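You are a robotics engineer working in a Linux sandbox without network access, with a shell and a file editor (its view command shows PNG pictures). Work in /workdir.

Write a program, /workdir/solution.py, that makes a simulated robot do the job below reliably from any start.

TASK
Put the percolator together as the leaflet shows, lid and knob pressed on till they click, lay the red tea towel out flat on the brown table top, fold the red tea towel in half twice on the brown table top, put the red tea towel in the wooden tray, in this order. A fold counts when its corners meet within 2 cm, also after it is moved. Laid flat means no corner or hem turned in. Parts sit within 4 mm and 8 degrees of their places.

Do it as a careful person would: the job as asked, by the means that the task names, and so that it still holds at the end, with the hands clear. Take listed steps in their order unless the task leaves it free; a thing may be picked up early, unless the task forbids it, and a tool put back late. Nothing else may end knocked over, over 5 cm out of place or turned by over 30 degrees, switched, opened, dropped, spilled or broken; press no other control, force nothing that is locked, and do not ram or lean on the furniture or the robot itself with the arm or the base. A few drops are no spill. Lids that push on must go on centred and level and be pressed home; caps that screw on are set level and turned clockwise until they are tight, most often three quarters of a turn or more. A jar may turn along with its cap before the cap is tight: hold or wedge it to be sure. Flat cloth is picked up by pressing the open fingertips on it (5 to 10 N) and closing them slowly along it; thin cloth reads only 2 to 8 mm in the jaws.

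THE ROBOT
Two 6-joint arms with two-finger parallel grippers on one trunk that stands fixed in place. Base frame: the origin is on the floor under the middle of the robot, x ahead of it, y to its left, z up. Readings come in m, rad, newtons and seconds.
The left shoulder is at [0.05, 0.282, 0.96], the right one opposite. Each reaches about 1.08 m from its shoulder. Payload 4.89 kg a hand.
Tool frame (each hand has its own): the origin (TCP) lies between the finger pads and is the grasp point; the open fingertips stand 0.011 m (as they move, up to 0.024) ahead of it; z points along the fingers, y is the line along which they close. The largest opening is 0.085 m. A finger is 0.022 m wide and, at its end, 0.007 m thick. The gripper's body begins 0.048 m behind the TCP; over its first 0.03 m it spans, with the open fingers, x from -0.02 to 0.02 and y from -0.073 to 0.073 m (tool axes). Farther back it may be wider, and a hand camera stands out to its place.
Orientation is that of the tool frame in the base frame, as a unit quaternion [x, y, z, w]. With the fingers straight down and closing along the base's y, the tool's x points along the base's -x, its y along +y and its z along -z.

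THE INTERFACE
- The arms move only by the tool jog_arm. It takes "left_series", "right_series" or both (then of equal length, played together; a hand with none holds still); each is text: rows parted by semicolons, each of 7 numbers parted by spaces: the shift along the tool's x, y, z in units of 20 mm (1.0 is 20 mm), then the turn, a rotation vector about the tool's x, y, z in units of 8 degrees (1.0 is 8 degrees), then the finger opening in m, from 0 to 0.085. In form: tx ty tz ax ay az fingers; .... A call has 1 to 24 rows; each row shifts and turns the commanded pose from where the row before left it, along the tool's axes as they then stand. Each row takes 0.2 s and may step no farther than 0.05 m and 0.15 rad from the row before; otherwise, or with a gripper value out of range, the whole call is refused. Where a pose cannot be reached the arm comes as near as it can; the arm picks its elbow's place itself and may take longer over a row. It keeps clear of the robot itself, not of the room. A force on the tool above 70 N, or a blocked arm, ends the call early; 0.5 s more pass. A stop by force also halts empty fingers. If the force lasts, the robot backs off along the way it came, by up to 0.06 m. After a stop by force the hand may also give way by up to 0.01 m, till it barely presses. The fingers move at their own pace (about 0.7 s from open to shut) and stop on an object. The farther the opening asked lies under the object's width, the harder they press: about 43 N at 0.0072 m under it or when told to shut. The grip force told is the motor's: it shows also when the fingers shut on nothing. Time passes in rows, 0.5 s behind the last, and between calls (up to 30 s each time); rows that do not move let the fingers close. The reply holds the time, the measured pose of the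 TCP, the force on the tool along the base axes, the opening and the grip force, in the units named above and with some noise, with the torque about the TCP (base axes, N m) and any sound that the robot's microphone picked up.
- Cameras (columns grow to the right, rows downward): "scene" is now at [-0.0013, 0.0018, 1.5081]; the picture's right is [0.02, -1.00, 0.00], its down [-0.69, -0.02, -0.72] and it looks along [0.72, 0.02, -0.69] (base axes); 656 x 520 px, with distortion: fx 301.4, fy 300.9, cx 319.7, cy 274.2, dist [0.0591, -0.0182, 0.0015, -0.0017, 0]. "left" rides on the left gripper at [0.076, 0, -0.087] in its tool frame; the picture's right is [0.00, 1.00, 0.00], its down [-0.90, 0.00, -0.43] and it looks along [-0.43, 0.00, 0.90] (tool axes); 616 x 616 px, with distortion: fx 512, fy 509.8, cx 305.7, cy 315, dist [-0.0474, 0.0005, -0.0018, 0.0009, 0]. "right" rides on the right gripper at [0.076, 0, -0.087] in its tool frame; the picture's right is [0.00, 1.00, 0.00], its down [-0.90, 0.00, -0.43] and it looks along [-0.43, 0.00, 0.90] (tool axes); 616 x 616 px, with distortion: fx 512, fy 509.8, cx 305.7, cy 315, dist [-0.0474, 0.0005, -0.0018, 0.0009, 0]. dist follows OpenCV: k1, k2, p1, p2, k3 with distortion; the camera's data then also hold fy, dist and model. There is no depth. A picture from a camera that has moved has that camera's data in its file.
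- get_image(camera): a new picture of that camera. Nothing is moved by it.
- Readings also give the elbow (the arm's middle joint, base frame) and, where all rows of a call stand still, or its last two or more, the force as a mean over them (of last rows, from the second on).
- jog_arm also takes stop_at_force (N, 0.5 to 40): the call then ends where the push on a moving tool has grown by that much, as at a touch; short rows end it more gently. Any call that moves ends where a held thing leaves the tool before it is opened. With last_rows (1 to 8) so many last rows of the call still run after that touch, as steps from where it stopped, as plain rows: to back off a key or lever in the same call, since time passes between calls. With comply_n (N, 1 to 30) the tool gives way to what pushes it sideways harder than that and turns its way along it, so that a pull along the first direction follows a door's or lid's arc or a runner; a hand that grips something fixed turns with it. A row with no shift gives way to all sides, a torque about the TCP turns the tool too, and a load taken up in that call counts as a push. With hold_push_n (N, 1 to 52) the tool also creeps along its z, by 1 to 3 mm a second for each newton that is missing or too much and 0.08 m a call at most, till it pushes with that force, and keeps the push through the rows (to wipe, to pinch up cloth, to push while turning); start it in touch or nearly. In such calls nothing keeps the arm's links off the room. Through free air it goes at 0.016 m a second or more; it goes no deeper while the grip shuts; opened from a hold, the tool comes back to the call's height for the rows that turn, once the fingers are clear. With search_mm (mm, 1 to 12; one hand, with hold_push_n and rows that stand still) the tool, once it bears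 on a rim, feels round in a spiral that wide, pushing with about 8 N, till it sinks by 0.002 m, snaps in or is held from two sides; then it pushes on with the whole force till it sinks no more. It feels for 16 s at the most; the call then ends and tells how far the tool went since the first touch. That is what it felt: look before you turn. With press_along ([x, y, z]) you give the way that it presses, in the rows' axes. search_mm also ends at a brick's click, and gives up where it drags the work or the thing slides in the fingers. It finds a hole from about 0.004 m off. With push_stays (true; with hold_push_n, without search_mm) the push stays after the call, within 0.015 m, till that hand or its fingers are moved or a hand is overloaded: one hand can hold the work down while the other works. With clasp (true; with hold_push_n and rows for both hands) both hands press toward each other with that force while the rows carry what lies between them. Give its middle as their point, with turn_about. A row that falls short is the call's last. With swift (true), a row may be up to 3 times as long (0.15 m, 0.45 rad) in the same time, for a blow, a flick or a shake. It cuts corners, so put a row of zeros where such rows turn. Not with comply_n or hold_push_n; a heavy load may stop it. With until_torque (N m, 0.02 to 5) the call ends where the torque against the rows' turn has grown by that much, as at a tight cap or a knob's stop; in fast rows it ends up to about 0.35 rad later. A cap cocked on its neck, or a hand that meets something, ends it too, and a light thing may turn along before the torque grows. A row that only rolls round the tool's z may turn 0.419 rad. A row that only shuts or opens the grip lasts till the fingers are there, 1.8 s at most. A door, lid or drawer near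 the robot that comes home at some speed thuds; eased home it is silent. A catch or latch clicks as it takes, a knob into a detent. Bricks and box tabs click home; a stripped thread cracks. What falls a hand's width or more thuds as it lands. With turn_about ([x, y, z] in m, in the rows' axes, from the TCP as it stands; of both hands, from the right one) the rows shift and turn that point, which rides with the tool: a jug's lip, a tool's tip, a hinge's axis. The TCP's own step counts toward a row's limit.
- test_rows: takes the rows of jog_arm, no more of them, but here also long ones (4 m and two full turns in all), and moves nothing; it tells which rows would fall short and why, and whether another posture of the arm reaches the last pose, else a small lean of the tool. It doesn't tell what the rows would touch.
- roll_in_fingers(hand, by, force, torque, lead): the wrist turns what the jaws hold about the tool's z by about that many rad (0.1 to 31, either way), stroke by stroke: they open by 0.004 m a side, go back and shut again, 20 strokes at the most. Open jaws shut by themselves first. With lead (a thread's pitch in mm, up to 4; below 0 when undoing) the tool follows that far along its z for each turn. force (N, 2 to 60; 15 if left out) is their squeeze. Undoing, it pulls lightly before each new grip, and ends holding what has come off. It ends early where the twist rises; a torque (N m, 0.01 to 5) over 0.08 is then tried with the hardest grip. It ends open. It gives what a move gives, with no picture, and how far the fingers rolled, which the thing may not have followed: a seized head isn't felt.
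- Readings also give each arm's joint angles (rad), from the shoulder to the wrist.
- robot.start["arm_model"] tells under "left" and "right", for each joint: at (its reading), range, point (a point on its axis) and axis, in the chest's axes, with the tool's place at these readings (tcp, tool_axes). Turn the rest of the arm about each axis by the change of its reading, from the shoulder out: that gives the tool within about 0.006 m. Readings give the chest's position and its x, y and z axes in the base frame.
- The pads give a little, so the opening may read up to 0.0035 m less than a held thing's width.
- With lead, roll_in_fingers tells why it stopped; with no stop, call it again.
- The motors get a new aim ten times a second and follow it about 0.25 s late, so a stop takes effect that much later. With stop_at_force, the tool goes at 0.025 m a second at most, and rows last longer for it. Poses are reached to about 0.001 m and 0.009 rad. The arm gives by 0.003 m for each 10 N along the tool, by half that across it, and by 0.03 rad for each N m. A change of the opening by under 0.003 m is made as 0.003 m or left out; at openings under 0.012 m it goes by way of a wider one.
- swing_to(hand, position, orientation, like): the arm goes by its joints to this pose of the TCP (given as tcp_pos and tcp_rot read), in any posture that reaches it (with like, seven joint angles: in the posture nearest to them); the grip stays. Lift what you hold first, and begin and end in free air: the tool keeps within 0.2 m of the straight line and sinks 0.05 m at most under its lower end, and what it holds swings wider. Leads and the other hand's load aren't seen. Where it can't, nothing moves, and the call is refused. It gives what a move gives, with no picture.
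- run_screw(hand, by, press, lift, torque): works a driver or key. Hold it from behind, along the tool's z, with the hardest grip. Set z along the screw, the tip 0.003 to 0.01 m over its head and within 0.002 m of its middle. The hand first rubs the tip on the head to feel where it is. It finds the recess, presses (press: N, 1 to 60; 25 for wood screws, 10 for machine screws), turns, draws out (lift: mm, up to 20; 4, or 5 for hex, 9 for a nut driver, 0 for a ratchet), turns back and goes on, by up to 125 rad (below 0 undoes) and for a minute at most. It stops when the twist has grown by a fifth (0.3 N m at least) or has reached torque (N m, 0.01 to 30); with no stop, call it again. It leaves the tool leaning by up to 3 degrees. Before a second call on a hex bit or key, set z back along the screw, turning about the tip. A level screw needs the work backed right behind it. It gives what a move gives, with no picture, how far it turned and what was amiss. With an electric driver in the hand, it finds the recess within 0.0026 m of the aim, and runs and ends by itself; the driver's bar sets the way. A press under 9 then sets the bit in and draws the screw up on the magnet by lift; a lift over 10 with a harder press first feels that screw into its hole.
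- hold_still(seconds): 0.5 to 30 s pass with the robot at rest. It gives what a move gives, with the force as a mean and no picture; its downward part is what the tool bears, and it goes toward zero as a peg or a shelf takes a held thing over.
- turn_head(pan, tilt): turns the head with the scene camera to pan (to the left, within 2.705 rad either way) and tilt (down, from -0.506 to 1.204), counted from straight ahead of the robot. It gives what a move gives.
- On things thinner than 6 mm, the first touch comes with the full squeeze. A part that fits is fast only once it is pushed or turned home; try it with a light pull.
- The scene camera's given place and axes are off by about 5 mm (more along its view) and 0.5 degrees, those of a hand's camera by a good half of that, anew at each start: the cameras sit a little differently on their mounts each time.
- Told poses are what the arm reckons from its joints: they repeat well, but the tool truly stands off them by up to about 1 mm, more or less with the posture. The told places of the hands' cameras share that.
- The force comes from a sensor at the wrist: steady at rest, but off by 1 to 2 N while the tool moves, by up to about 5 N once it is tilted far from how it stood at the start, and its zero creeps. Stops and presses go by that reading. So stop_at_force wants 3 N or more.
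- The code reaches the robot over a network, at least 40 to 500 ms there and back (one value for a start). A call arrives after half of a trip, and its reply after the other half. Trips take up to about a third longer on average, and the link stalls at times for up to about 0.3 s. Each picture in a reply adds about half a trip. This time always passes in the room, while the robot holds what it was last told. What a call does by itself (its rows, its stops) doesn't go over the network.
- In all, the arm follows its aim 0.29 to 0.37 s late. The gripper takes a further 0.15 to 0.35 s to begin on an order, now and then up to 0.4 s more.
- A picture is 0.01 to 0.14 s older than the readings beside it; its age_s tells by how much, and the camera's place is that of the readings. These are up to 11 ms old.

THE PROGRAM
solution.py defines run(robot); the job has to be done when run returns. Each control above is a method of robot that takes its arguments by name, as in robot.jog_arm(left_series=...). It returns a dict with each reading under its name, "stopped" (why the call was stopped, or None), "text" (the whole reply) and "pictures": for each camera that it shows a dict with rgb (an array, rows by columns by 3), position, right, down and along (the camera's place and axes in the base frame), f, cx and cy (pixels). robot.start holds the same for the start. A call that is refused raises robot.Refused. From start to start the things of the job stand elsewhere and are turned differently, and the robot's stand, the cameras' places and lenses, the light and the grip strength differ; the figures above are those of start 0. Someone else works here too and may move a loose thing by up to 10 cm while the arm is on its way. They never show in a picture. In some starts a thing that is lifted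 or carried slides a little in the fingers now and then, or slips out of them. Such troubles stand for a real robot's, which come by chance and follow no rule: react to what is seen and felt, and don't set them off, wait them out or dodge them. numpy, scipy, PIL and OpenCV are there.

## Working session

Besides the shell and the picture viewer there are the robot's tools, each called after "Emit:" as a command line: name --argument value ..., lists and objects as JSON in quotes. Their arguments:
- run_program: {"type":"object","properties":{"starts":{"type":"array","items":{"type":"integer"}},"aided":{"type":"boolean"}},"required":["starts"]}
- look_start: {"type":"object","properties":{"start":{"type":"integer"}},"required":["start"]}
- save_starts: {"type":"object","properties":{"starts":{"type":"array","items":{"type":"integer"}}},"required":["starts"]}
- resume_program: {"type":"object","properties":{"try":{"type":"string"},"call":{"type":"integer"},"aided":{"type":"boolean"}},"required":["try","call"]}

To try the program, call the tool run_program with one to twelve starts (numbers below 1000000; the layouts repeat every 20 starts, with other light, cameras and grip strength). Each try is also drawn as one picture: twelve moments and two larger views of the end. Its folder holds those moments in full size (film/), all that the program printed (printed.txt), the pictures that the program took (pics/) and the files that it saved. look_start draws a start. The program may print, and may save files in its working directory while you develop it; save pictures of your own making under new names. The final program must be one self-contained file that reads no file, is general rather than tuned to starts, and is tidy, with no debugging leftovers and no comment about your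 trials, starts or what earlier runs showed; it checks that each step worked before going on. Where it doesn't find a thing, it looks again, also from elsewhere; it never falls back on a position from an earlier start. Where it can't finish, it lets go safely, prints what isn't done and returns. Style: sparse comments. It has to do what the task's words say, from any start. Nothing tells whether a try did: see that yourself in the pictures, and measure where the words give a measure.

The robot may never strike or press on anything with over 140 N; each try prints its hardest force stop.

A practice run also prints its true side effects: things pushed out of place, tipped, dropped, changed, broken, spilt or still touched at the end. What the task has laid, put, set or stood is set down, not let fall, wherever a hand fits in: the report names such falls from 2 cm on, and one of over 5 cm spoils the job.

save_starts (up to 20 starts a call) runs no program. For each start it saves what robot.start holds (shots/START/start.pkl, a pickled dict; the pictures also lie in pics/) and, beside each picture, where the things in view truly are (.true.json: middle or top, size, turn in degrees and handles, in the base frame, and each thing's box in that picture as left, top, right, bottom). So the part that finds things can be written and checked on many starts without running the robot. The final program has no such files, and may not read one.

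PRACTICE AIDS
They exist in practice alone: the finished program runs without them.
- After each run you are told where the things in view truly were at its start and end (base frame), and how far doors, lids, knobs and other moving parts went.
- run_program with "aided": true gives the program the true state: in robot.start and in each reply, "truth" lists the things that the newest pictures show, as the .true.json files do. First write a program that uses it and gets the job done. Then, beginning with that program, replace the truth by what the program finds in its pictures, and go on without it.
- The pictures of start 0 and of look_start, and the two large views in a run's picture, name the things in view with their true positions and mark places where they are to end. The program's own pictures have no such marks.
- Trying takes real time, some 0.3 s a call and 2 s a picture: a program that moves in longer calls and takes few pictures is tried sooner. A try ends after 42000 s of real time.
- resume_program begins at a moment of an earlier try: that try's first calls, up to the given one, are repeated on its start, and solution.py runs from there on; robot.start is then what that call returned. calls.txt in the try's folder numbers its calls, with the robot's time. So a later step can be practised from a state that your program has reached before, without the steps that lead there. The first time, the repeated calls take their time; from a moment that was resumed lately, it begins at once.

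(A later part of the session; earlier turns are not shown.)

Emit:
run_program --starts '[300,301,302,303,304,305,306,307]' --aided true

```text
start 300: the program ran to its end; ended at 244 s after 141 calls; force stops 2, the hardest at 192 N; side effects: none; picture: runs/066_start300/film.png
truly, at the start (base frame, m): percolator pot middle [0.918, -0.2, 0.802], turned 0.0 degrees; pump stem middle [0.712, -0.254, 0.798], turned -54.0 degrees; grounds basket middle [0.946, -0.402, 0.759], turned -149.0 degrees; spreader disc middle [0.659, -0.014, 0.747], turned -9.0 degrees; percolator lid middle [0.713, -0.374, 0.754], turned 22.0 degrees; lid knob middle [0.924, -0.32, 0.753], turned 26.0 degrees; red tea towel middle [0.885, 0.067, 0.759], its own corners [[0.805, 0.096, 0.741], [0.902, 0.114, 0.743], [1.059, 0.069, 0.741], [0.885, -0.024, 0.741]], 28% lying open; brown table top top [0.91, 0.1, 0.74], turned -90.0 degrees; wooden tray inside top [0.839, 0.455, 0.744], turned -89.0 degrees; wooden tray middle [0.839, 0.455, 0.755], turned -89.0 degrees
truly, at the end (base frame, m): percolator pot middle [0.918, -0.199, 0.802], turned -1.0 degrees; spreader disc middle [0.915, -0.198, 0.85], turned -7.0 degrees; percolator lid middle [0.915, -0.199, 0.873], turned 34.0 degrees; lid knob middle [0.924, -0.32, 0.753], turned 26.0 degrees; red tea towel middle [0.885, 0.067, 0.759], its own corners [[0.805, 0.096, 0.741], [0.902, 0.114, 0.743], [1.059, 0.069, 0.741], [0.885, -0.024, 0.741]], 28% lying open; brown table top top [0.91, 0.1, 0.74], turned -90.0 degrees; wooden tray inside top [0.839, 0.455, 0.744], turned -89.0 degrees; leaflet middle [1.114, -0.34, 0.873], turned -90.0 degrees
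Done. [0, 0]

start 301: the program ran to its end; ended at 259 s after 154 calls; force stops 0; side effects: none; picture: runs/066_start301/film.png
truly, at the start (base frame, m): percolator pot middle [0.89, -0.154, 0.802], turned 15.0 degrees; pump stem middle [0.679, -0.368, 0.798], turned 80.0 degrees; grounds basket middle [0.731, -0.15, 0.759], turned -109.0 degrees; spreader disc middle [0.725, -0.057, 0.747], turned 97.0 degrees; percolator lid middle [0.926, -0.351, 0.754], turned 108.0 degrees; lid knob middle [0.683, -0.253, 0.753], turned 30.0 degrees; red tea towel middle [0.915, 0.123, 0.758], its own corners [[0.814, 0.126, 0.741], [0.916, 0.17, 0.741], [1.091, 0.172, 0.741], [0.908, 0.026, 0.741]], 29% lying open; brown table top top [0.91, 0.1, 0.74], turned -90.0 degrees; wooden tray inside top [0.926, 0.482, 0.744], turned -87.0 degrees
truly, at the end (base frame, m): percolator pot middle [0.89, -0.155, 0.802], turned 15.0 degrees; percolator lid middle [0.888, -0.156, 0.873], turned 114.0 degrees; lid knob middle [0.683, -0.253, 0.753], turned 30.0 degrees; red tea towel middle [0.915, 0.123, 0.758], its own corners [[0.814, 0.126, 0.741], [0.916, 0.17, 0.741], [1.091, 0.172, 0.741], [0.908, 0.026, 0.741]], 29% lying open; brown table top top [0.91, 0.1, 0.74], turned -90.0 degrees; wooden tray inside top [0.926, 0.482, 0.744], turned -87.0 degrees; leaflet middle [1.115, -0.3, 0.873], turned -89.0 degrees
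Done. [149, 0]

start 302: the program ran to its end; ended at 387 s after 211 calls; force stops 0; side effects: none; picture: runs/066_start302/film.png
truly, at the start (base frame, m): percolator pot middle [0.853, -0.156, 0.802], turned 73.0 degrees; pump stem middle [0.789, -0.314, 0.798], turned -2.0 degrees; grounds basket middle [0.666, -0.345, 0.759], turned -71.0 degrees; spreader disc middle [0.729, -0.121, 0.747], turned 3.0 degrees; percolator lid middle [0.767, -0.409, 0.754], turned 93.0 degrees; lid knob middle [0.695, -0.249, 0.753], turned 179.0 degrees; red tea towel middle [0.868, 0.134, 0.762], its own corners [[0.782, 0.153, 0.741], [0.883, 0.175, 0.741], [1.019, 0.17, 0.742], [0.856, 0.062, 0.741]], 21% lying open; brown table top top [0.91, 0.1, 0.74], turned -90.0 degrees; wooden tray inside top [0.845, 0.449, 0.744], turned -118.0 degrees
truly, at the end (base frame, m): percolator pot middle [0.853, -0.156, 0.802], turned 73.0 degrees; spreader disc middle [0.853, -0.157, 0.85], turned 176.0 degrees; percolator lid middle [0.852, -0.159, 0.873], turned -24.0 degrees; lid knob middle [0.695, -0.249, 0.753], turned 179.0 degrees; red tea towel middle [0.868, 0.134, 0.762], its own corners [[0.782, 0.153, 0.741], [0.883, 0.175, 0.741], [1.019, 0.17, 0.742], [0.856, 0.062, 0.741]], 21% lying open; brown table top top [0.91, 0.1, 0.74], turned -90.0 degrees; wooden tray inside top [0.845, 0.449, 0.744], turned -118.0 degrees; leaflet middle [1.114, -0.295, 0.873], turned -88.0 degrees
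Done. [180, 151]

start 303: the program ran to its end; ended at 149 s after 86 calls; force stops 16, the hardest at 500 N; side effects: pressed on brown table with the arm or base; picture: runs/066_start303/film.png
truly, at the start (base frame, m): percolator pot middle [0.928, -0.189, 0.802], turned -78.0 degrees; pump stem middle [0.8, -0.069, 0.798], turned -72.0 degrees; grounds basket middle [0.894, -0.329, 0.759], turned -173.0 degrees; spreader disc middle [0.698, -0.061, 0.747], turned -41.0 degrees; percolator lid middle [0.686, -0.38, 0.754], turned -41.0 degrees; lid knob middle [0.809, -0.163, 0.753], turned -136.0 degrees; red tea towel middle [0.848, 0.129, 0.758], its own corners [[0.765, 0.14, 0.741], [0.853, 0.179, 0.741], [0.994, 0.188, 0.741], [0.893, 0.044, 0.741]], 29% lying open; wooden tray inside top [0.886, 0.357, 0.744], turned -92.0 degrees
truly, at the end (base frame, m): percolator pot middle [0.928, -0.189, 0.802], turned -78.0 degrees; pump stem middle [0.928, -0.186, 0.802], turned -82.0 degrees; grounds basket middle [0.928, -0.186, 0.824], turned -164.0 degrees; spreader disc middle [0.698, -0.212, 0.747], turned 111.0 degrees; percolator lid middle [0.686, -0.38, 0.754], turned -41.0 degrees; lid knob middle [0.809, -0.163, 0.753], turned -136.0 degrees; red tea towel middle [0.848, 0.129, 0.758], its own corners [[0.765, 0.14, 0.741], [0.853, 0.179, 0.741], [0.994, 0.188, 0.741], [0.893, 0.044, 0.741]], 29% lying open; wooden tray inside top [0.886, 0.357, 0.744], turned -92.0 degrees
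Stopped spreader disc Trouble('the spreader disc was not found') [180]

start 304: the program ran to its end; ended at 326 s after 195 calls; force stops 0; side effects: none; picture: runs/066_start304/film.png
truly, at the start (base frame, m): percolator pot middle [0.918, -0.2, 0.802], turned 0.0 degrees; pump stem middle [0.782, -0.187, 0.798], turned 70.0 degrees; grounds basket middle [0.681, -0.153, 0.759], turned -124.0 degrees; spreader disc middle [0.783, -0.071, 0.747], turned 100.0 degrees; percolator lid middle [0.924, -0.329, 0.754], turned -103.0 degrees; lid knob middle [0.689, -0.059, 0.753], turned 56.0 degrees; red tea towel middle [0.903, 0.127, 0.761], its own corners [[0.816, 0.131, 0.741], [0.91, 0.17, 0.743], [1.046, 0.158, 0.741], [0.904, 0.023, 0.742]], 24% lying open; brown table top top [0.91, 0.1, 0.74], turned -90.0 degrees; wooden tray inside top [0.914, 0.404, 0.744], turned -111.0 degrees
truly, at the end (base frame, m): percolator pot middle [0.918, -0.199, 0.802], turned 0.0 degrees; spreader disc middle [0.916, -0.198, 0.85], turned -45.0 degrees; percolator lid middle [0.915, -0.199, 0.873], turned -107.0 degrees; lid knob middle [0.689, -0.059, 0.753], turned 56.0 degrees; red tea towel middle [0.903, 0.127, 0.761], its own corners [[0.816, 0.131, 0.741], [0.91, 0.17, 0.743], [1.046, 0.158, 0.741], [0.904, 0.023, 0.742]], 24% lying open; brown table top top [0.91, 0.1, 0.74], turned -90.0 degrees; wooden tray inside top [0.914, 0.404, 0.744], turned -111.0 degrees; leaflet middle [1.117, -0.319, 0.873], turned -90.0 degrees
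Done. [180, 0]

start 305: the program ran to its end; ended at 252 s after 158 calls; force stops 0; side effects: none; picture: runs/066_start305/film.png
truly, at the start (base frame, m): percolator pot middle [0.889, -0.167, 0.802], turned 92.0 degrees; pump stem middle [0.784, -0.289, 0.798], turned 32.0 degrees; grounds basket middle [0.84, -0.382, 0.759], turned 159.0 degrees; spreader disc middle [0.778, -0.124, 0.747], turned -76.0 degrees; percolator lid middle [0.657, -0.331, 0.754], turned -34.0 degrees; lid knob middle [0.963, -0.406, 0.753], turned -41.0 degrees; red tea towel middle [0.813, 0.149, 0.758], its own corners [[0.742, 0.189, 0.741], [0.839, 0.172, 0.741], [0.982, 0.119, 0.741], [0.779, 0.081, 0.741]], 25% lying open; wooden tray inside top [0.859, 0.425, 0.744], turned -59.0 degrees
truly, at the end (base frame, m): percolator pot middle [0.889, -0.167, 0.802], turned 92.0 degrees; grounds basket middle [0.889, -0.171, 0.824], turned 174.0 degrees; spreader disc middle [0.86, 0.027, 0.748], turned 119.0 degrees; red tea towel middle [0.812, 0.149, 0.757], its own corners [[0.742, 0.189, 0.741], [0.839, 0.172, 0.741], [0.982, 0.12, 0.741], [0.779, 0.078, 0.741]], 25% lying open; brown table top top [0.91, 0.1, 0.74], turned -90.0 degrees; wooden tray inside top [0.859, 0.425, 0.744], turned -59.0 degrees; wooden tray middle [0.859, 0.425, 0.755], turned -59.0 degrees
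Stopped spreader disc Trouble('the spreader disc is not in its place') [2]

start 306: the program ran to its end; ended at 387 s after 193 calls; force stops 0; side effects: none; picture: runs/066_start306/film.png
truly, at the start (base frame, m): percolator pot middle [0.79, -0.192, 0.802], turned 5.0 degrees; pump stem middle [0.778, -0.055, 0.798], turned -148.0 degrees; grounds basket middle [0.897, -0.382, 0.759], turned 63.0 degrees; spreader disc middle [0.669, -0.301, 0.747], turned -172.0 degrees; percolator lid middle [0.733, -0.409, 0.754], turned -102.0 degrees; lid knob middle [0.655, 0.018, 0.753], turned -44.0 degrees; red tea towel middle [0.869, 0.138, 0.758], its own corners [[0.775, 0.124, 0.745], [0.861, 0.192, 0.749], [1.008, 0.216, 0.741], [0.884, 0.088, 0.748]], 27% lying open; brown table top top [0.91, 0.1, 0.74], turned -90.0 degrees; wooden tray inside top [0.938, 0.494, 0.744], turned -115.0 degrees
truly, at the end (base frame, m): percolator pot middle [0.789, -0.193, 0.802], turned 5.0 degrees; pump stem middle [0.787, -0.194, 0.802], turned -157.0 degrees; percolator lid middle [0.787, -0.193, 0.873], turned 134.0 degrees; lid knob middle [0.655, 0.018, 0.753], turned -44.0 degrees; red tea towel middle [0.869, 0.138, 0.758], its own corners [[0.775, 0.124, 0.745], [0.861, 0.192, 0.749], [1.008, 0.216, 0.741], [0.884, 0.088, 0.748]], 27% lying open; brown table top top [0.91, 0.1, 0.74], turned -90.0 degrees; wooden tray inside top [0.938, 0.494, 0.744], turned -115.0 degrees; leaflet middle [1.09, -0.289, 0.873], turned -95.0 degrees
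Done. [147, 151]

start 307: the program ran to its end; ended at 314 s after 173 calls; force stops 0; side effects: none; picture: runs/066_start307/film.png
truly, at the start (base frame, m): percolator pot middle [0.893, -0.164, 0.802], turned 98.0 degrees; pump stem middle [0.794, -0.404, 0.798], turned -3.0 degrees; grounds basket middle [0.752, -0.066, 0.759], turned 169.0 degrees; spreader disc middle [0.877, -0.39, 0.747], turned 159.0 degrees; percolator lid middle [0.752, -0.27, 0.754], turned 13.0 degrees; lid knob middle [0.764, -0.153, 0.753], turned 72.0 degrees; red tea towel middle [0.856, 0.155, 0.757], its own corners [[0.768, 0.169, 0.741], [0.867, 0.187, 0.742], [1.019, 0.205, 0.741], [0.848, 0.041, 0.741]], 29% lying open; brown table top top [0.91, 0.1, 0.74], turned -90.0 degrees; wooden tray inside top [0.851, 0.428, 0.744], turned -120.0 degrees
truly, at the end (base frame, m): percolator pot middle [0.893, -0.164, 0.802], turned 99.0 degrees; grounds basket middle [0.892, -0.166, 0.824], turned 159.0 degrees; percolator lid middle [0.893, -0.167, 0.873], turned -65.0 degrees; lid knob middle [0.764, -0.153, 0.753], turned 72.0 degrees; red tea towel middle [0.856, 0.155, 0.757], its own corners [[0.768, 0.169, 0.741], [0.867, 0.187, 0.742], [1.019, 0.205, 0.741], [0.848, 0.041, 0.741]], 29% lying open; brown table top top [0.91, 0.1, 0.74], turned -90.0 degrees; wooden tray inside top [0.851, 0.428, 0.744], turned -120.0 degrees; leaflet middle [1.071, -0.324, 0.873], turned -90.0 degrees
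Done. [180, 151]
```

```bash
cd /workdir && cp clean_v4.py solution.py; for s in 300 303; do echo "=== $s"; grep -v "  pic" runs/066_start$s/log.txt | sed "s/{'own_corners.*//" | awk '/EMULATE/{p=1} p' | cut -c1-250 | head -48; done
```

```text
=== 300
104.0 EMULATE
104.0 right [ 0.6697 -0.0195  0.7671] [ 29.382   40.3989   0.     -35.9843] [ 0.6543 -0.1409  0.7609] [-42.5    -73.6122   0.     -30.    ] [ 0.67   -0.15    0.7612] [ 0.6124 -0.3536  0.7071]
120.2 down [ 0.0039 -0.9063 -0.5812] [ 0.5 -3.2 -2.7]
121.9 across [(array([ 0.6698, -0.0203,  0.767 ]), 14.7, array([ 0., -3., -0.]))] 
121.9 height 0.10487876727363028
129.4   !! 74 ['stopped in row 1 (right hand): the held thing left the tool; the commanded pose is now the measured one']
132.6   !! 76 ["right hand out of reach, approached as far as the arm can: row 4 (row 4: the arm would meet the robot's body; short by 0.006 m and 0.0 rad)"]
135.4   !! 77 ['stopped in row 1 (right hand): the force on the tool passed its limit at 189 N (the readings are from after the stop); the commanded pose is now the measured on']
136.9   !! 78 ['the right forearm leant on something, up to 85 N', 'hardest press of base, trunk or arm so far: 69 N', 'stopped in row 2 (right hand): the force on the tool passed its limit at 192 N (the readings are from after the stop); the command
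138.8   !! 79 ['hardest press of base, trunk or arm so far: 69 N']
138.8 INVERTED spreader disc {'centre': [0.701, -0.168, 0.747], 'tilt': 0, 'foot_top_z': [0.74, 0.754]}
142.5   !! 81 ['hardest press of base, trunk or arm so far: 69 N']
145.7   !! 82 ['hardest press of base, trunk or arm so far: 69 N']
145.7 locate spreader disc 0.02 [0. 0. 0.] 0.0
148.1   !! 84 ['hardest press of base, trunk or arm so far: 69 N']
150.8   !! 85 ['hardest press of base, trunk or arm so far: 69 N']
150.8 fallen? [ 0.7013 -0.1661  0.7402] [-0.  0.  1.] 0.94
155.3   !! 87 ['hardest press of base, trunk or arm so far: 69 N']
157.4   !! 89 ['hardest press of base, trunk or arm so far: 69 N']
157.4 examine spreader disc [ 0.6959 -0.1683  0.7405] [0.0299 0.0523 0.9982] 3 0.36 {'centre': [0.701, -0.168, 0.747], 'tilt': 0, 'foot_top_z': [0.74, 0.754]}
157.4 examine spreader disc [ 0.7011 -0.1663  0.7402] [-0.0026  0.0058  1.    ] 0 0.93 {'centre': [0.701, -0.168, 0.747], 'tilt': 0, 'foot_top_z': [0.74, 0.754]}
163.0   !! 91 ['hardest press of base, trunk or arm so far: 69 N']
163.0 locate spreader disc 0.02 [ 0.7008 -0.1672  0.7404] 0.85
164.8   !! 93 ['hardest press of base, trunk or arm so far: 69 N']
166.2   !! 94 ['hardest press of base, trunk or arm so far: 69 N']
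166.2 down [-0.1307 -0.0606  0.6047] [0.8 0.8 0. ]
167.8   !! 95 ['hardest press of base, trunk or arm so far: 69 N']
170.9   !! 96 ['hardest press of base, trunk or arm so far: 69 N']
170.9 held [0.8487 0.0746 0.1077] [-0.5342 -0.2879  0.0979] 0.82
170.9 locate pot 0.012 [ 0.9155 -0.1989  0.7402] 0.93
172.9   !! 98 ['hardest press of base, trunk or arm so far: 69 N']
175.0   !! 99 ['hardest press of base, trunk or arm so far: 69 N']
176.7   !! 100 ['hardest press of base, trunk or arm so far: 69 N', "stopped in row 4 (right hand): the force on the tool changed by as much as was asked; the commanded pose now lies on the row's line, as far along as the tool go"]
176.7 in [  0.5256  -0.0216 103.0577] [0.4 0.1 1.8]
178.1   !! 101 ['hardest press of base, trunk or arm so far: 69 N']
179.8   !! 102 ['hardest press of base, trunk or arm so far: 69 N']
179.8 seated [ -0.7074   0.965  104.2605] 0.91 {'centre': [0.915, -0.199, 0.85], 'tilt': 0, 'foot_top_z': [0.843, 0.857]}
179.8 FITTED spreader disc {'centre': [0.915, -0.199, 0.85], 'tilt': 0, 'foot_top_z': [0.843, 0.857]}
182.9   !! 104 ['hardest press of base, trunk or arm so far: 69 N']
182.9 fallen? [ 0.7111 -0.3734  0.7441] [-0.0116  0.0138  0.9998] 0.94
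186.7   !! 106 ['hardest press of base, trunk or arm so far: 69 N']
188.8   !! 108 ['hardest press of base, trunk or arm so far: 69 N']
188.8 examine lid [ 0.7052 -0.3718  0.7409] [ 0.0911 -0.0315  0.9953] 6 0.32 {'centre': [0.713, -0.374, 0.754], 'tilt': 0, 'foot_top_z': [0.74, 0.769]}
188.8 examine lid [ 0.7125 -0.3725  0.7413] [-0.0285  0.0017  0.9996] 2 0.94 {'centre': [0.713, -0.374, 0.754], 'tilt': 0, 'foot_top_z': [0.74, 0.769]}
188.8 EMULATE
188.8 right [ 0.7209 -0.3631  0.782 ] [-37.1496  33.4077   0.      47.9801] [ 0.6543 -0.291   0.7715] [-42.5    -73.6122   0.     -30.    ] [ 0.67   -0.3     0.7718] [ 0.6124 -0.3536  0.7071]
193.9   !! 110 ['hardest press of base, trunk or arm so far: 69 N']
195.3   !! 111 ['hardest press of base, trunk or arm so far: 69 N']
=== 303
 68.6 EMULATE
 68.6 right [ 0.7077 -0.0688  0.7671] [ 37.1496  33.4077   0.     -47.9801] [ 0.6543 -0.2009  0.7609] [-42.5    -73.6122   0.     -30.    ] [ 0.67   -0.21    0.7612] [ 0.6124 -0.3536  0.7071]
 86.4 down [-0.3058 -0.4906  0.1205] [-0.5  0.8  1. ]
 88.1 across [(array([ 0.7075, -0.0683,  0.7672]), 15.8, array([-1.,  0.,  0.]))] 
 88.1 height 0.10487876727338226
 97.0 upright [(array([ 0.6543, -0.2004,  0.7747]), 15.5, array([ 2., -2.,  1.]))] 
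101.5   !! 53 ["stopped in row 14 (right hand): the force on the tool changed by as much as was asked; the commanded pose now lies on the row's line, as far along as the tool g"]
101.5 stood [ 0.2191  0.4246 -7.3788] [ 2.1 -1.   0.9] {'centre': [0.675, -0.212, 0.759], 'tilt': 135, 'foot_top_z': [0.73, 0.788]}
108.2   !! 56 ['stopped in row 1 (right hand): the force on the tool passed its limit at 122 N (the readings are from after the stop); the commanded pose is now the measured on']
109.4   !! 57 ['stopped in row 3 (right hand): the force on the tool passed its limit at 119 N (the readings are from after the stop); the commanded pose is now the measured on']
111.3   !! 58 ['stopped in row 3 (right hand): the force on the tool passed its limit at 218 N (the readings are from after the stop); the commanded pose is now the measured on']
111.3 INVERTED spreader disc {'centre': [0.698, -0.211, 0.747], 'tilt': 180, 'foot_top_z': [0.74, 0.754]}
113.2   !! 60 ['stopped in row 3 (right hand): the force on the tool passed its limit at 117 N (the readings are from after the stop); the commanded pose is now the measured on']
113.2 locate spreader disc 0.02 [0. 0. 0.] 0.0
115.0   !! 62 ['stopped in row 3 (right hand): the force on the tool passed its limit at 110 N (the readings are from after the stop); the commanded pose is now the measured on']
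116.5   !! 63 ['the right forearm leant on something, up to 598 N', 'hardest press of base, trunk or arm so far: 421 N', 'stopped in row 4 (right hand): the force on the tool passed its limit at 500 N (the readings are from after the stop); the comma
116.5 fallen? [0. 0. 0.] [0. 0. 1.] 0.0
119.5   !! 65 ['the right forearm leant on something, up to 54 N', 'hardest press of base, trunk or arm so far: 421 N', 'stopped in row 3 (right hand): the arm was blocked (hand on something outside); the commanded pose is now the measured one']
119.5 fallen? [0. 0. 0.] [0. 0. 1.] 0.0
122.6   !! 67 ['the right forearm leant on something, up to 25 N', 'hardest press of base, trunk or arm so far: 421 N', 'stopped in row 3 (right hand): the force on the tool passed its limit at 109 N (the readings are from after the stop); the comman
122.6 fallen? [0. 0. 0.] [0. 0. 1.] 0.0
125.7   !! 69 ['hardest press of base, trunk or arm so far: 421 N', 'stopped in row 3 (right hand): the force on the tool passed its limit at 88 N (the readings are from after the stop); the commanded pose is now the measured one']
125.7 fallen? [0. 0. 0.] [0. 0. 1.] 0.0
128.9   !! 71 ['hardest press of base, trunk or arm so far: 421 N', 'stopped in row 3 (right hand): the force on the tool passed its limit at 92 N (the readings are from after the stop); the commanded pose is now the measured one']
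128.9 fallen? [0. 0. 0.] [0. 0. 1.] 0.0
132.1   !! 73 ['hardest press of base, trunk or arm so far: 421 N', 'stopped in row 3 (right hand): the force on the tool passed its limit at 89 N (the readings are from after the stop); the commanded pose is now the measured one']
132.1 fallen? [0. 0. 0.] [0. 0. 1.] 0.0
135.6   !! 75 ['hardest press of base, trunk or arm so far: 421 N', 'stopped in row 3 (right hand): the force on the tool passed its limit at 94 N (the readings are from after the stop); the commanded pose is now the measured one']
135.6 fallen? [0. 0. 0.] [0. 0. 1.] 0.0
138.6   !! 77 ['hardest press of base, trunk or arm so far: 421 N', 'stopped in row 3 (right hand): the force on the tool passed its limit at 90 N (the readings are from after the stop); the commanded pose is now the measured one']
138.6 fallen? [0. 0. 0.] [0. 0. 1.] 0.0
141.8   !! 79 ['hardest press of base, trunk or arm so far: 421 N', 'stopped in row 3 (right hand): the force on the tool passed its limit at 88 N (the readings are from after the stop); the commanded pose is now the measured one']
141.8 fallen? [0. 0. 0.] [0. 0. 1.] 0.0
145.0   !! 81 ['the right forearm leant on something, up to 323 N', 'hardest press of base, trunk or arm so far: 421 N', 'stopped in row 3 (right hand): the force on the tool passed its limit at 316 N (the readings are from after the stop); the comma
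145.0 seated [-928.8893  186.0654 -739.6322] 0.0 {'centre': [0.698, -0.212, 0.747], 'tilt': 180, 'foot_top_z': [0.74, 0.754]}
146.7   !! 83 ['hardest press of base, trunk or arm so far: 421 N', 'stopped in row 3 (right hand): the force on the tool passed its limit at 249 N (the readings are from after the stop); the commanded pose is now the measured on']
148.6   !! 85 ['hardest press of base, trunk or arm so far: 421 N', 'stopped in row 3 (right hand): the force on the tool passed its limit at 111 N (the readings are from after the stop); the commanded pose is now the measured on']
148.6 examine spreader disc [0. 0. 0.] [0. 0. 1.] 0 0.0 {'centre': [0.698, -0.212, 0.747], 'tilt': 180, 'foot_top_z': [0.74, 0.754]}
148.6 examine spreader disc [0. 0. 0.] [0. 0. 1.] 0 0.0 {'centre': [0.698, -0.212, 0.747], 'tilt': 180, 'foot_top_z': [0.74, 0.754]}
148.6 STOP Trouble('the spreader disc was not found')
```

View /workdir/runs/066_start303/film.png

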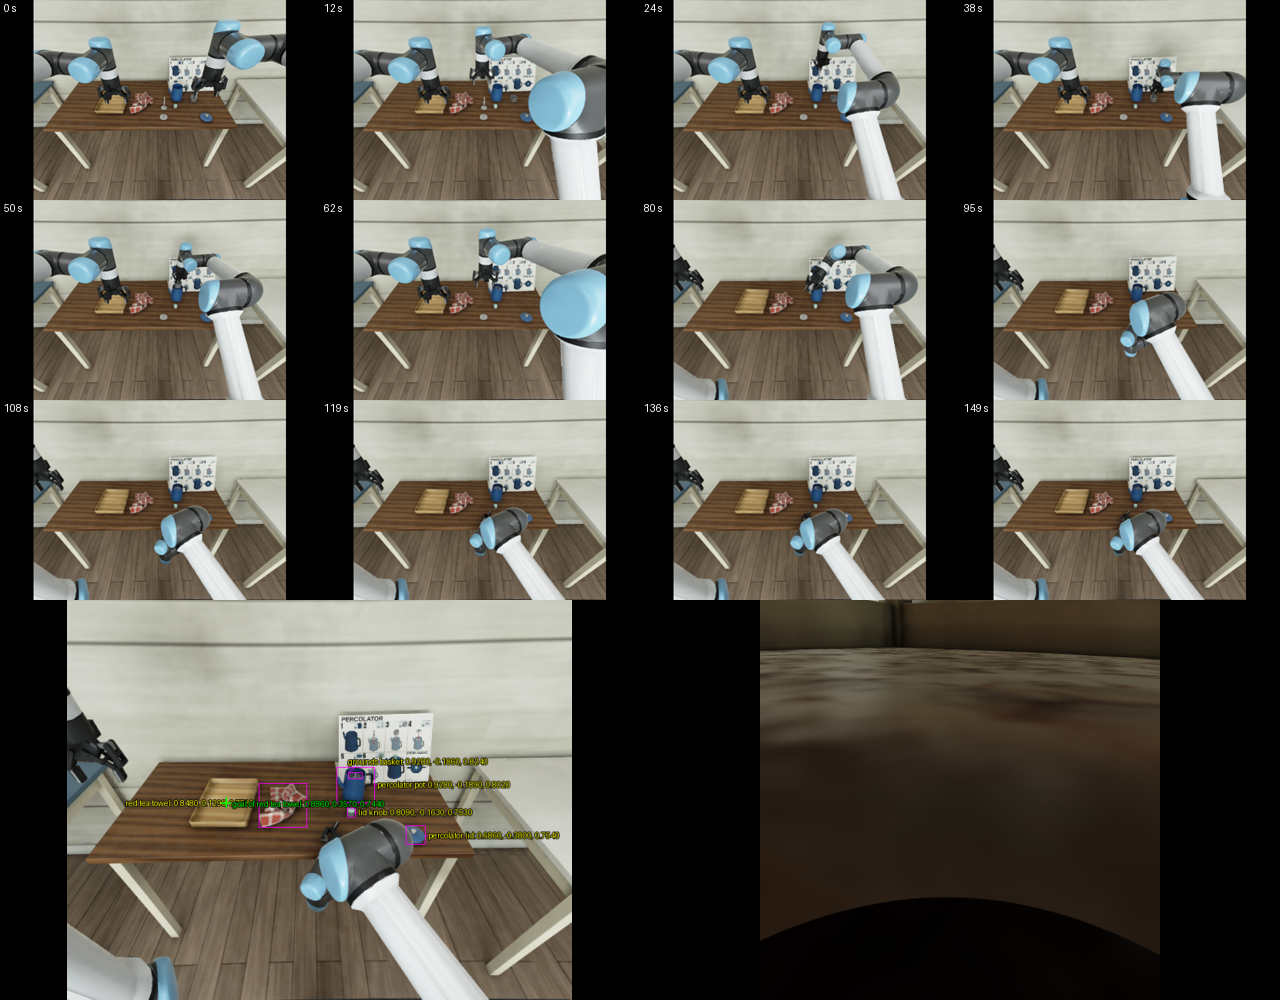

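```bash
cd /workdir; ls; cmp solution.py clean_v4.py && echo same; wc -l solution.py; ls src src_v4
```

```text
big.py
build.py
clean_v1.py
clean_v2.py
clean_v3.py
clean_v4.py
dev
fake.py
flow.sh
full.sh
last.sh
lg.sh
lib.py
mk.sh
mont.py
pics
pics.py
res.py
res2.py
runs
shots
sl.sh
solution.py
src
src_old10
src_old11
src_old12
src_old13
src_old14
src_old15
src_old16
src_old5
src_old7
src_old8
src_old9
src_v2
src_v3
src_v4
start0
sv.py
t1.py
t10.py
t11.py
t12.py
t13.py
t14.py
t15.py
t16.py
t17.py
t18.py
t19.py
t2.py
t20.py
t21.py
t22.py
t23.py
t24.py
t25.py
t26.py
t27.py
t28.py
t29.py
t3.py
t30.py
t31.py
t32.py
t33.py
t34.py
t35.py
t4.py
t40.py
t41.py
t42.py
t43.py
t44.py
t5.py
t50.py
t51.py
t52.py
t53.py
t54.py
t55.py
t56.py
t57.py
t58.py
t59.py
t6.py
t60.py
t61.py
t62.py
t63.py
t64.py
t65.py
t66.py
t67.py
t68.py
t69.py
t7.py
t70.py
t71.py
t72.py
t8.py
t9.py
tp.py
truth47.py
truthlib.py
v
vis.py
same
1960 solution.py
src:
a_geo.py
b_eye.py
c_parts.py
d_rig.py
e_pot.py
f_cloth.py
g_towel.py
h_job.py
z_run.py

src_v4:
a_geo.py
b_eye.py
c_parts.py
d_rig.py
e_pot.py
f_cloth.py
g_towel.py
h_job.py
z_run.py
```

```bash
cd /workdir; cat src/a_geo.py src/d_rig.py
```

```text
"""Puts the percolator together, then spreads the tea towel, folds it twice and lays it in the tray."""
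from collections import namedtuple
from contextlib import suppress
from copy import copy
from itertools import islice, product

import cv2
import numpy as np
from scipy import ndimage as ndi
from scipy.spatial.transform import Rotation as Rot

TABLE, FRONT = 0.74, 0.6
X, Y, UP = np.eye(3)
DOWN = np.diag([-1.0, 1.0, -1.0])
OPEN = 0.085


class Trouble(Exception):
    pass


def norm(v):
    return np.linalg.norm(v, axis=-1)


def unit(v):
    v = np.asarray(v, float)
    return v / (norm(v)[..., None] + 1e-12)


def cross(a, b):
    return a[..., 0] * b[..., 1] - a[..., 1] * b[..., 0]


def left_of(v):
    return np.stack([-v[..., 1], v[..., 0]], -1)


def heading(v):
    return np.degrees(np.arctan2(v[1], v[0]))


def toward(degrees):
    a = np.radians(degrees)
    return np.stack([np.cos(a), np.sin(a)], -1)


def at(xy, height=0.0):
    return np.array([xy[0], xy[1], TABLE + height])


def turn(axis, degrees):
    return Rot.from_rotvec(np.radians(degrees) * unit(axis)).as_matrix()


def tipped_to(axis):
    """The least turn that takes the vertical to this axis."""
    return Rot.align_vectors([axis], [UP])[0].as_matrix()


def tool(yaw=0.0, lean=0.0, roll=0.0):
    """Fingers down, tipped by lean toward the heading yaw, and rolled about their own line."""
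    return turn(UP, yaw) @ turn(Y, -lean) @ turn(UP, roll) @ DOWN


def tip_ahead(width):
    return np.sqrt(0.0575 ** 2 - (width / 2 - 0.0055) ** 2) - 0.033


def tip_drop(R, width):
    """How far the lowest point of the rounded fingertips lies under the TCP."""
    return -R[2, 2] * (tip_ahead(width) - 0.004) + 0.004 + 0.007 * abs(R[2, 0]) + (width / 2 + 0.006) * abs(R[2, 1])


class Chain:
    """An arm's kinematics."""

    def __init__(self, model, chest):
        self.used = [i for i, a in enumerate(model["axis"]) if np.any(a)]
        self.zero, self.range, point, axis = (np.array(model[k], float)[self.used] for k in ("at", "range", "point", "axis"))
        self.point, self.axis = point + chest, unit(axis)
        self.tcp = np.array(model["tcp"]) + chest
        self.axes = Rot.from_matrix(np.array(model["tool_axes"]).T).as_matrix()

    def forward(self, q):
        R, t, points, axes = np.eye(3), np.zeros(3), [], []
        for T, p, a in zip(Rot.from_rotvec(self.axis * (q - self.zero)[:, None]).as_matrix(), self.point, self.axis):
            points.append(R @ p + t)
            axes.append(R @ a)
            t, R = t + R @ (p - T @ p), R @ T
        return R @ self.tcp + t, R @ self.axes, np.array(points), np.array(axes)

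    def solve(self, pos, R, q):
        """Joint angles near q for the pose, or None where it is out of reach, close to a singular posture or the wrist meets the table."""
        for _ in range(25):
            p0, R0, points, axes = self.forward(q)
            miss = np.r_[pos - p0, 0.3 * Rot.from_matrix(R @ R0.T).as_rotvec()]
            J = np.vstack([np.cross(axes, p0 - points).T, 0.3 * axes.T])
            if norm(miss) < 5e-4:
                room = norm(np.maximum([(FRONT - x, z - TABLE) for x, _, z in points[3:5]], 0)).min()
                return q if abs(q[2]) > 0.3 and abs(np.sin(q[4])) > 0.3 and room > 0.095 else None
            step = np.linalg.solve(J.T @ J + 1e-4 * np.eye(len(q)), J.T @ miss)
            q = np.clip(q + step * min(1, 0.4 / np.abs(step).max()), self.range[:, 0] + 0.06, self.range[:, 1] - 0.06)
        return None


# Moving the robot

def axes_of(angles):
    return Rot.from_rotvec(angles[:3], degrees=True).as_matrix() @ tool(angles[3])


class Rig:
    def __init__(self, robot):
        self.robot, self.reply, self.snaps = robot, robot.start, 0
        self.left, self.right = Hand(self, "left"), Hand(self, "right")

    def play(self, paths, **options):
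        """Sends rows of (place, axes, opening) for one hand or both; True if nothing stopped them."""
        last = {hand: (hand.pos, hand.R) for hand in paths}
        count = len(next(iter(paths.values())))
        size = int(np.ceil(count / np.ceil(count / 24)))
        for first in range(0, count, size):
            series = {}
            for hand, path in paths.items():
                rows = []
                for pos, R, hand.asked in path[first:first + size]:
                    pos0, R0 = last[hand]
                    spin = Rot.from_matrix(R0.T @ R).as_rotvec(degrees=True)
                    rows.append(" ".join("%.5f" % v for v in (*(R0.T @ (pos - pos0) / 0.02), *(spin / 8), hand.asked)))
                    last[hand] = pos, R
                series[hand.name + "_series"] = "; ".join(rows)
            self.reply = self.robot.jog_arm(**series, **options)
            self.snaps += "snap" in self.reply["text"]
            if self.reply["stopped"] or "out of reach" in self.reply["text"]:
                return False
        return True

    def glide(self, routes, speed=0.22, ease=0.4, **options):
        """Leads the hands together through their waypoints (place, axes, opening); what is None or left out stays."""
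        knots = {}
        for hand, route in routes.items():
            knots[hand] = [(hand.pos, hand.R, hand.asked)]
            for stop in route:
                knots[hand].append(tuple(old if new is None else new for old, new in zip(knots[hand][-1], (*stop, None, None))))
        poses = {hand: np.array([np.r_[pos, hand.angles(pos, R)] for pos, R, _ in k]) for hand, k in knots.items()}
        steps = np.diff(list(poses.values()), axis=1)
        legs = np.maximum(norm(steps[..., :3]) / speed, (norm(steps[..., 3:6]) + np.abs(steps[..., 6])) / 40).max(0) + 1e-3
        count = int(np.ceil((legs.sum() + ease) / 0.2))
        pace = np.minimum(1, np.minimum(np.arange(count) + 0.5, count - 0.5 - np.arange(count)) * 0.2 / max(ease, 1e-3))
        pace = pace if pace.sum() * 0.2 >= legs.sum() else np.ones(count)
        along = np.interp(np.cumsum(pace) / pace.sum() * legs.sum(), np.r_[0, np.cumsum(legs)], np.arange(len(legs) + 1))
        paths = {hand: [] for hand in routes}
        for hand, k in poses.items():
            for s in along:
                i = min(int(s), len(legs) - 1)
                x = k[i] + (k[i + 1] - k[i]) * (s - i)
                paths[hand].append((x[:3], axes_of(x[3:]), knots[hand][i + 1][2]))
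        return self.play(paths, **options)

    def wait(self, seconds=0.5):
        self.reply = self.robot.hold_still(seconds=seconds)

    def scene(self):
        return View(self.robot.get_image(camera="scene")["pictures"]["scene"])


class Hand:
    def __init__(self, rig, name):
        self.rig, self.name, self.asked = rig, name, OPEN
        self.side = 1 if name == "left" else -1
        self.chain = Chain(rig.reply["arm_model"][name], np.array(rig.reply["chest position"]))
        self.seat = camera_seat(rig.reply["pictures"][name])

    def reading(self, key):
        return np.array(self.rig.reply[self.name + "_" + key], float)

    pos = property(lambda self: self.reading("tcp_pos"))
    R = property(lambda self: Rot.from_quat(self.reading("tcp_rot")).as_matrix())
    width = property(lambda self: float(self.reading("width")))
    force = property(lambda self: self.reading("contact_force"))

    def look(self):
        picture = self.rig.robot.get_image(camera=self.name)["pictures"][self.name]
        if self.seat is None and self.width > OPEN - 0.001:
            self.seat = camera_seat(picture)
        return hand_view(picture, self.seat or (MOUNT_AT, MOUNT), self.width)

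    def bearing(self, xy):
        return heading(np.asarray(xy[:2]) - self.chain.point[0, :2])

    def angles(self, pos, R):
        """The axes as a tilt (rotation vector) after a yaw, in degrees; the yaw is counted the way the wrist gets there."""
        tilt = Rot.align_vectors([R[:, 2]], [-UP])[0]
        middle = self.bearing(pos) + 10 * self.side
        return np.r_[tilt.as_rotvec(degrees=True), middle + (heading(tilt.inv().apply(-R[:, 0])) - middle + 180) % 360 - 180]

    def reaches(self, *poses):
        q = self.reading("joint angles")[self.chain.used]
        for pos, R in poses:
            roll = self.side * (self.angles(pos, R)[3] - self.bearing(pos)) - 10
            q = self.chain.solve(pos, R, np.r_[q[:5], np.radians(roll)])
            if q is None or abs(roll) > 168:
                return False
        return True

    def leaning(self, pos, R):
        """The pose, with the fingers tipped away from the shoulder as far as the reach asks."""
        axis = np.r_[-left_of(toward(self.bearing(pos))), 0]
        tipped = [turn(axis, lean) @ R for lean in range(0, 50, 8)]
        return pos, next((T for T in tipped if self.reaches((pos, T))), tipped[-1])

    def move(self, *route, **options):
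        return self.rig.glide({self: route}, **options)

    def shift(self, by, **options):
        return self.move((self.pos + by,), **options)

    def settle(self, pos, R):
        self.move((pos, R), speed=0.12)
        if norm(self.pos - pos) > 0.0012:
            self.move((pos, R), speed=0.12, ease=0.2)

    def feel(self, pos, speed=0.025, force=4):
        """Goes straight toward pos; True if it got there without a touch."""
        return self.move((pos,), speed=speed, ease=0, stop_at_force=force)

    def bear(self, force):
        """Rises or sinks a little, till the wrist reads this upward force; True if it does."""
        for _ in range(3):
            extra = self.force[2] - force
            if abs(extra) < 1.2:
                break
            self.shift(UP * 0.00055 * extra, speed=0.03, ease=0.2)
        return abs(self.force[2] - force) < 1.5

    def grip(self, width):
        self.rig.play({self: [(self.pos, self.R, width)]})
        return self.width
```

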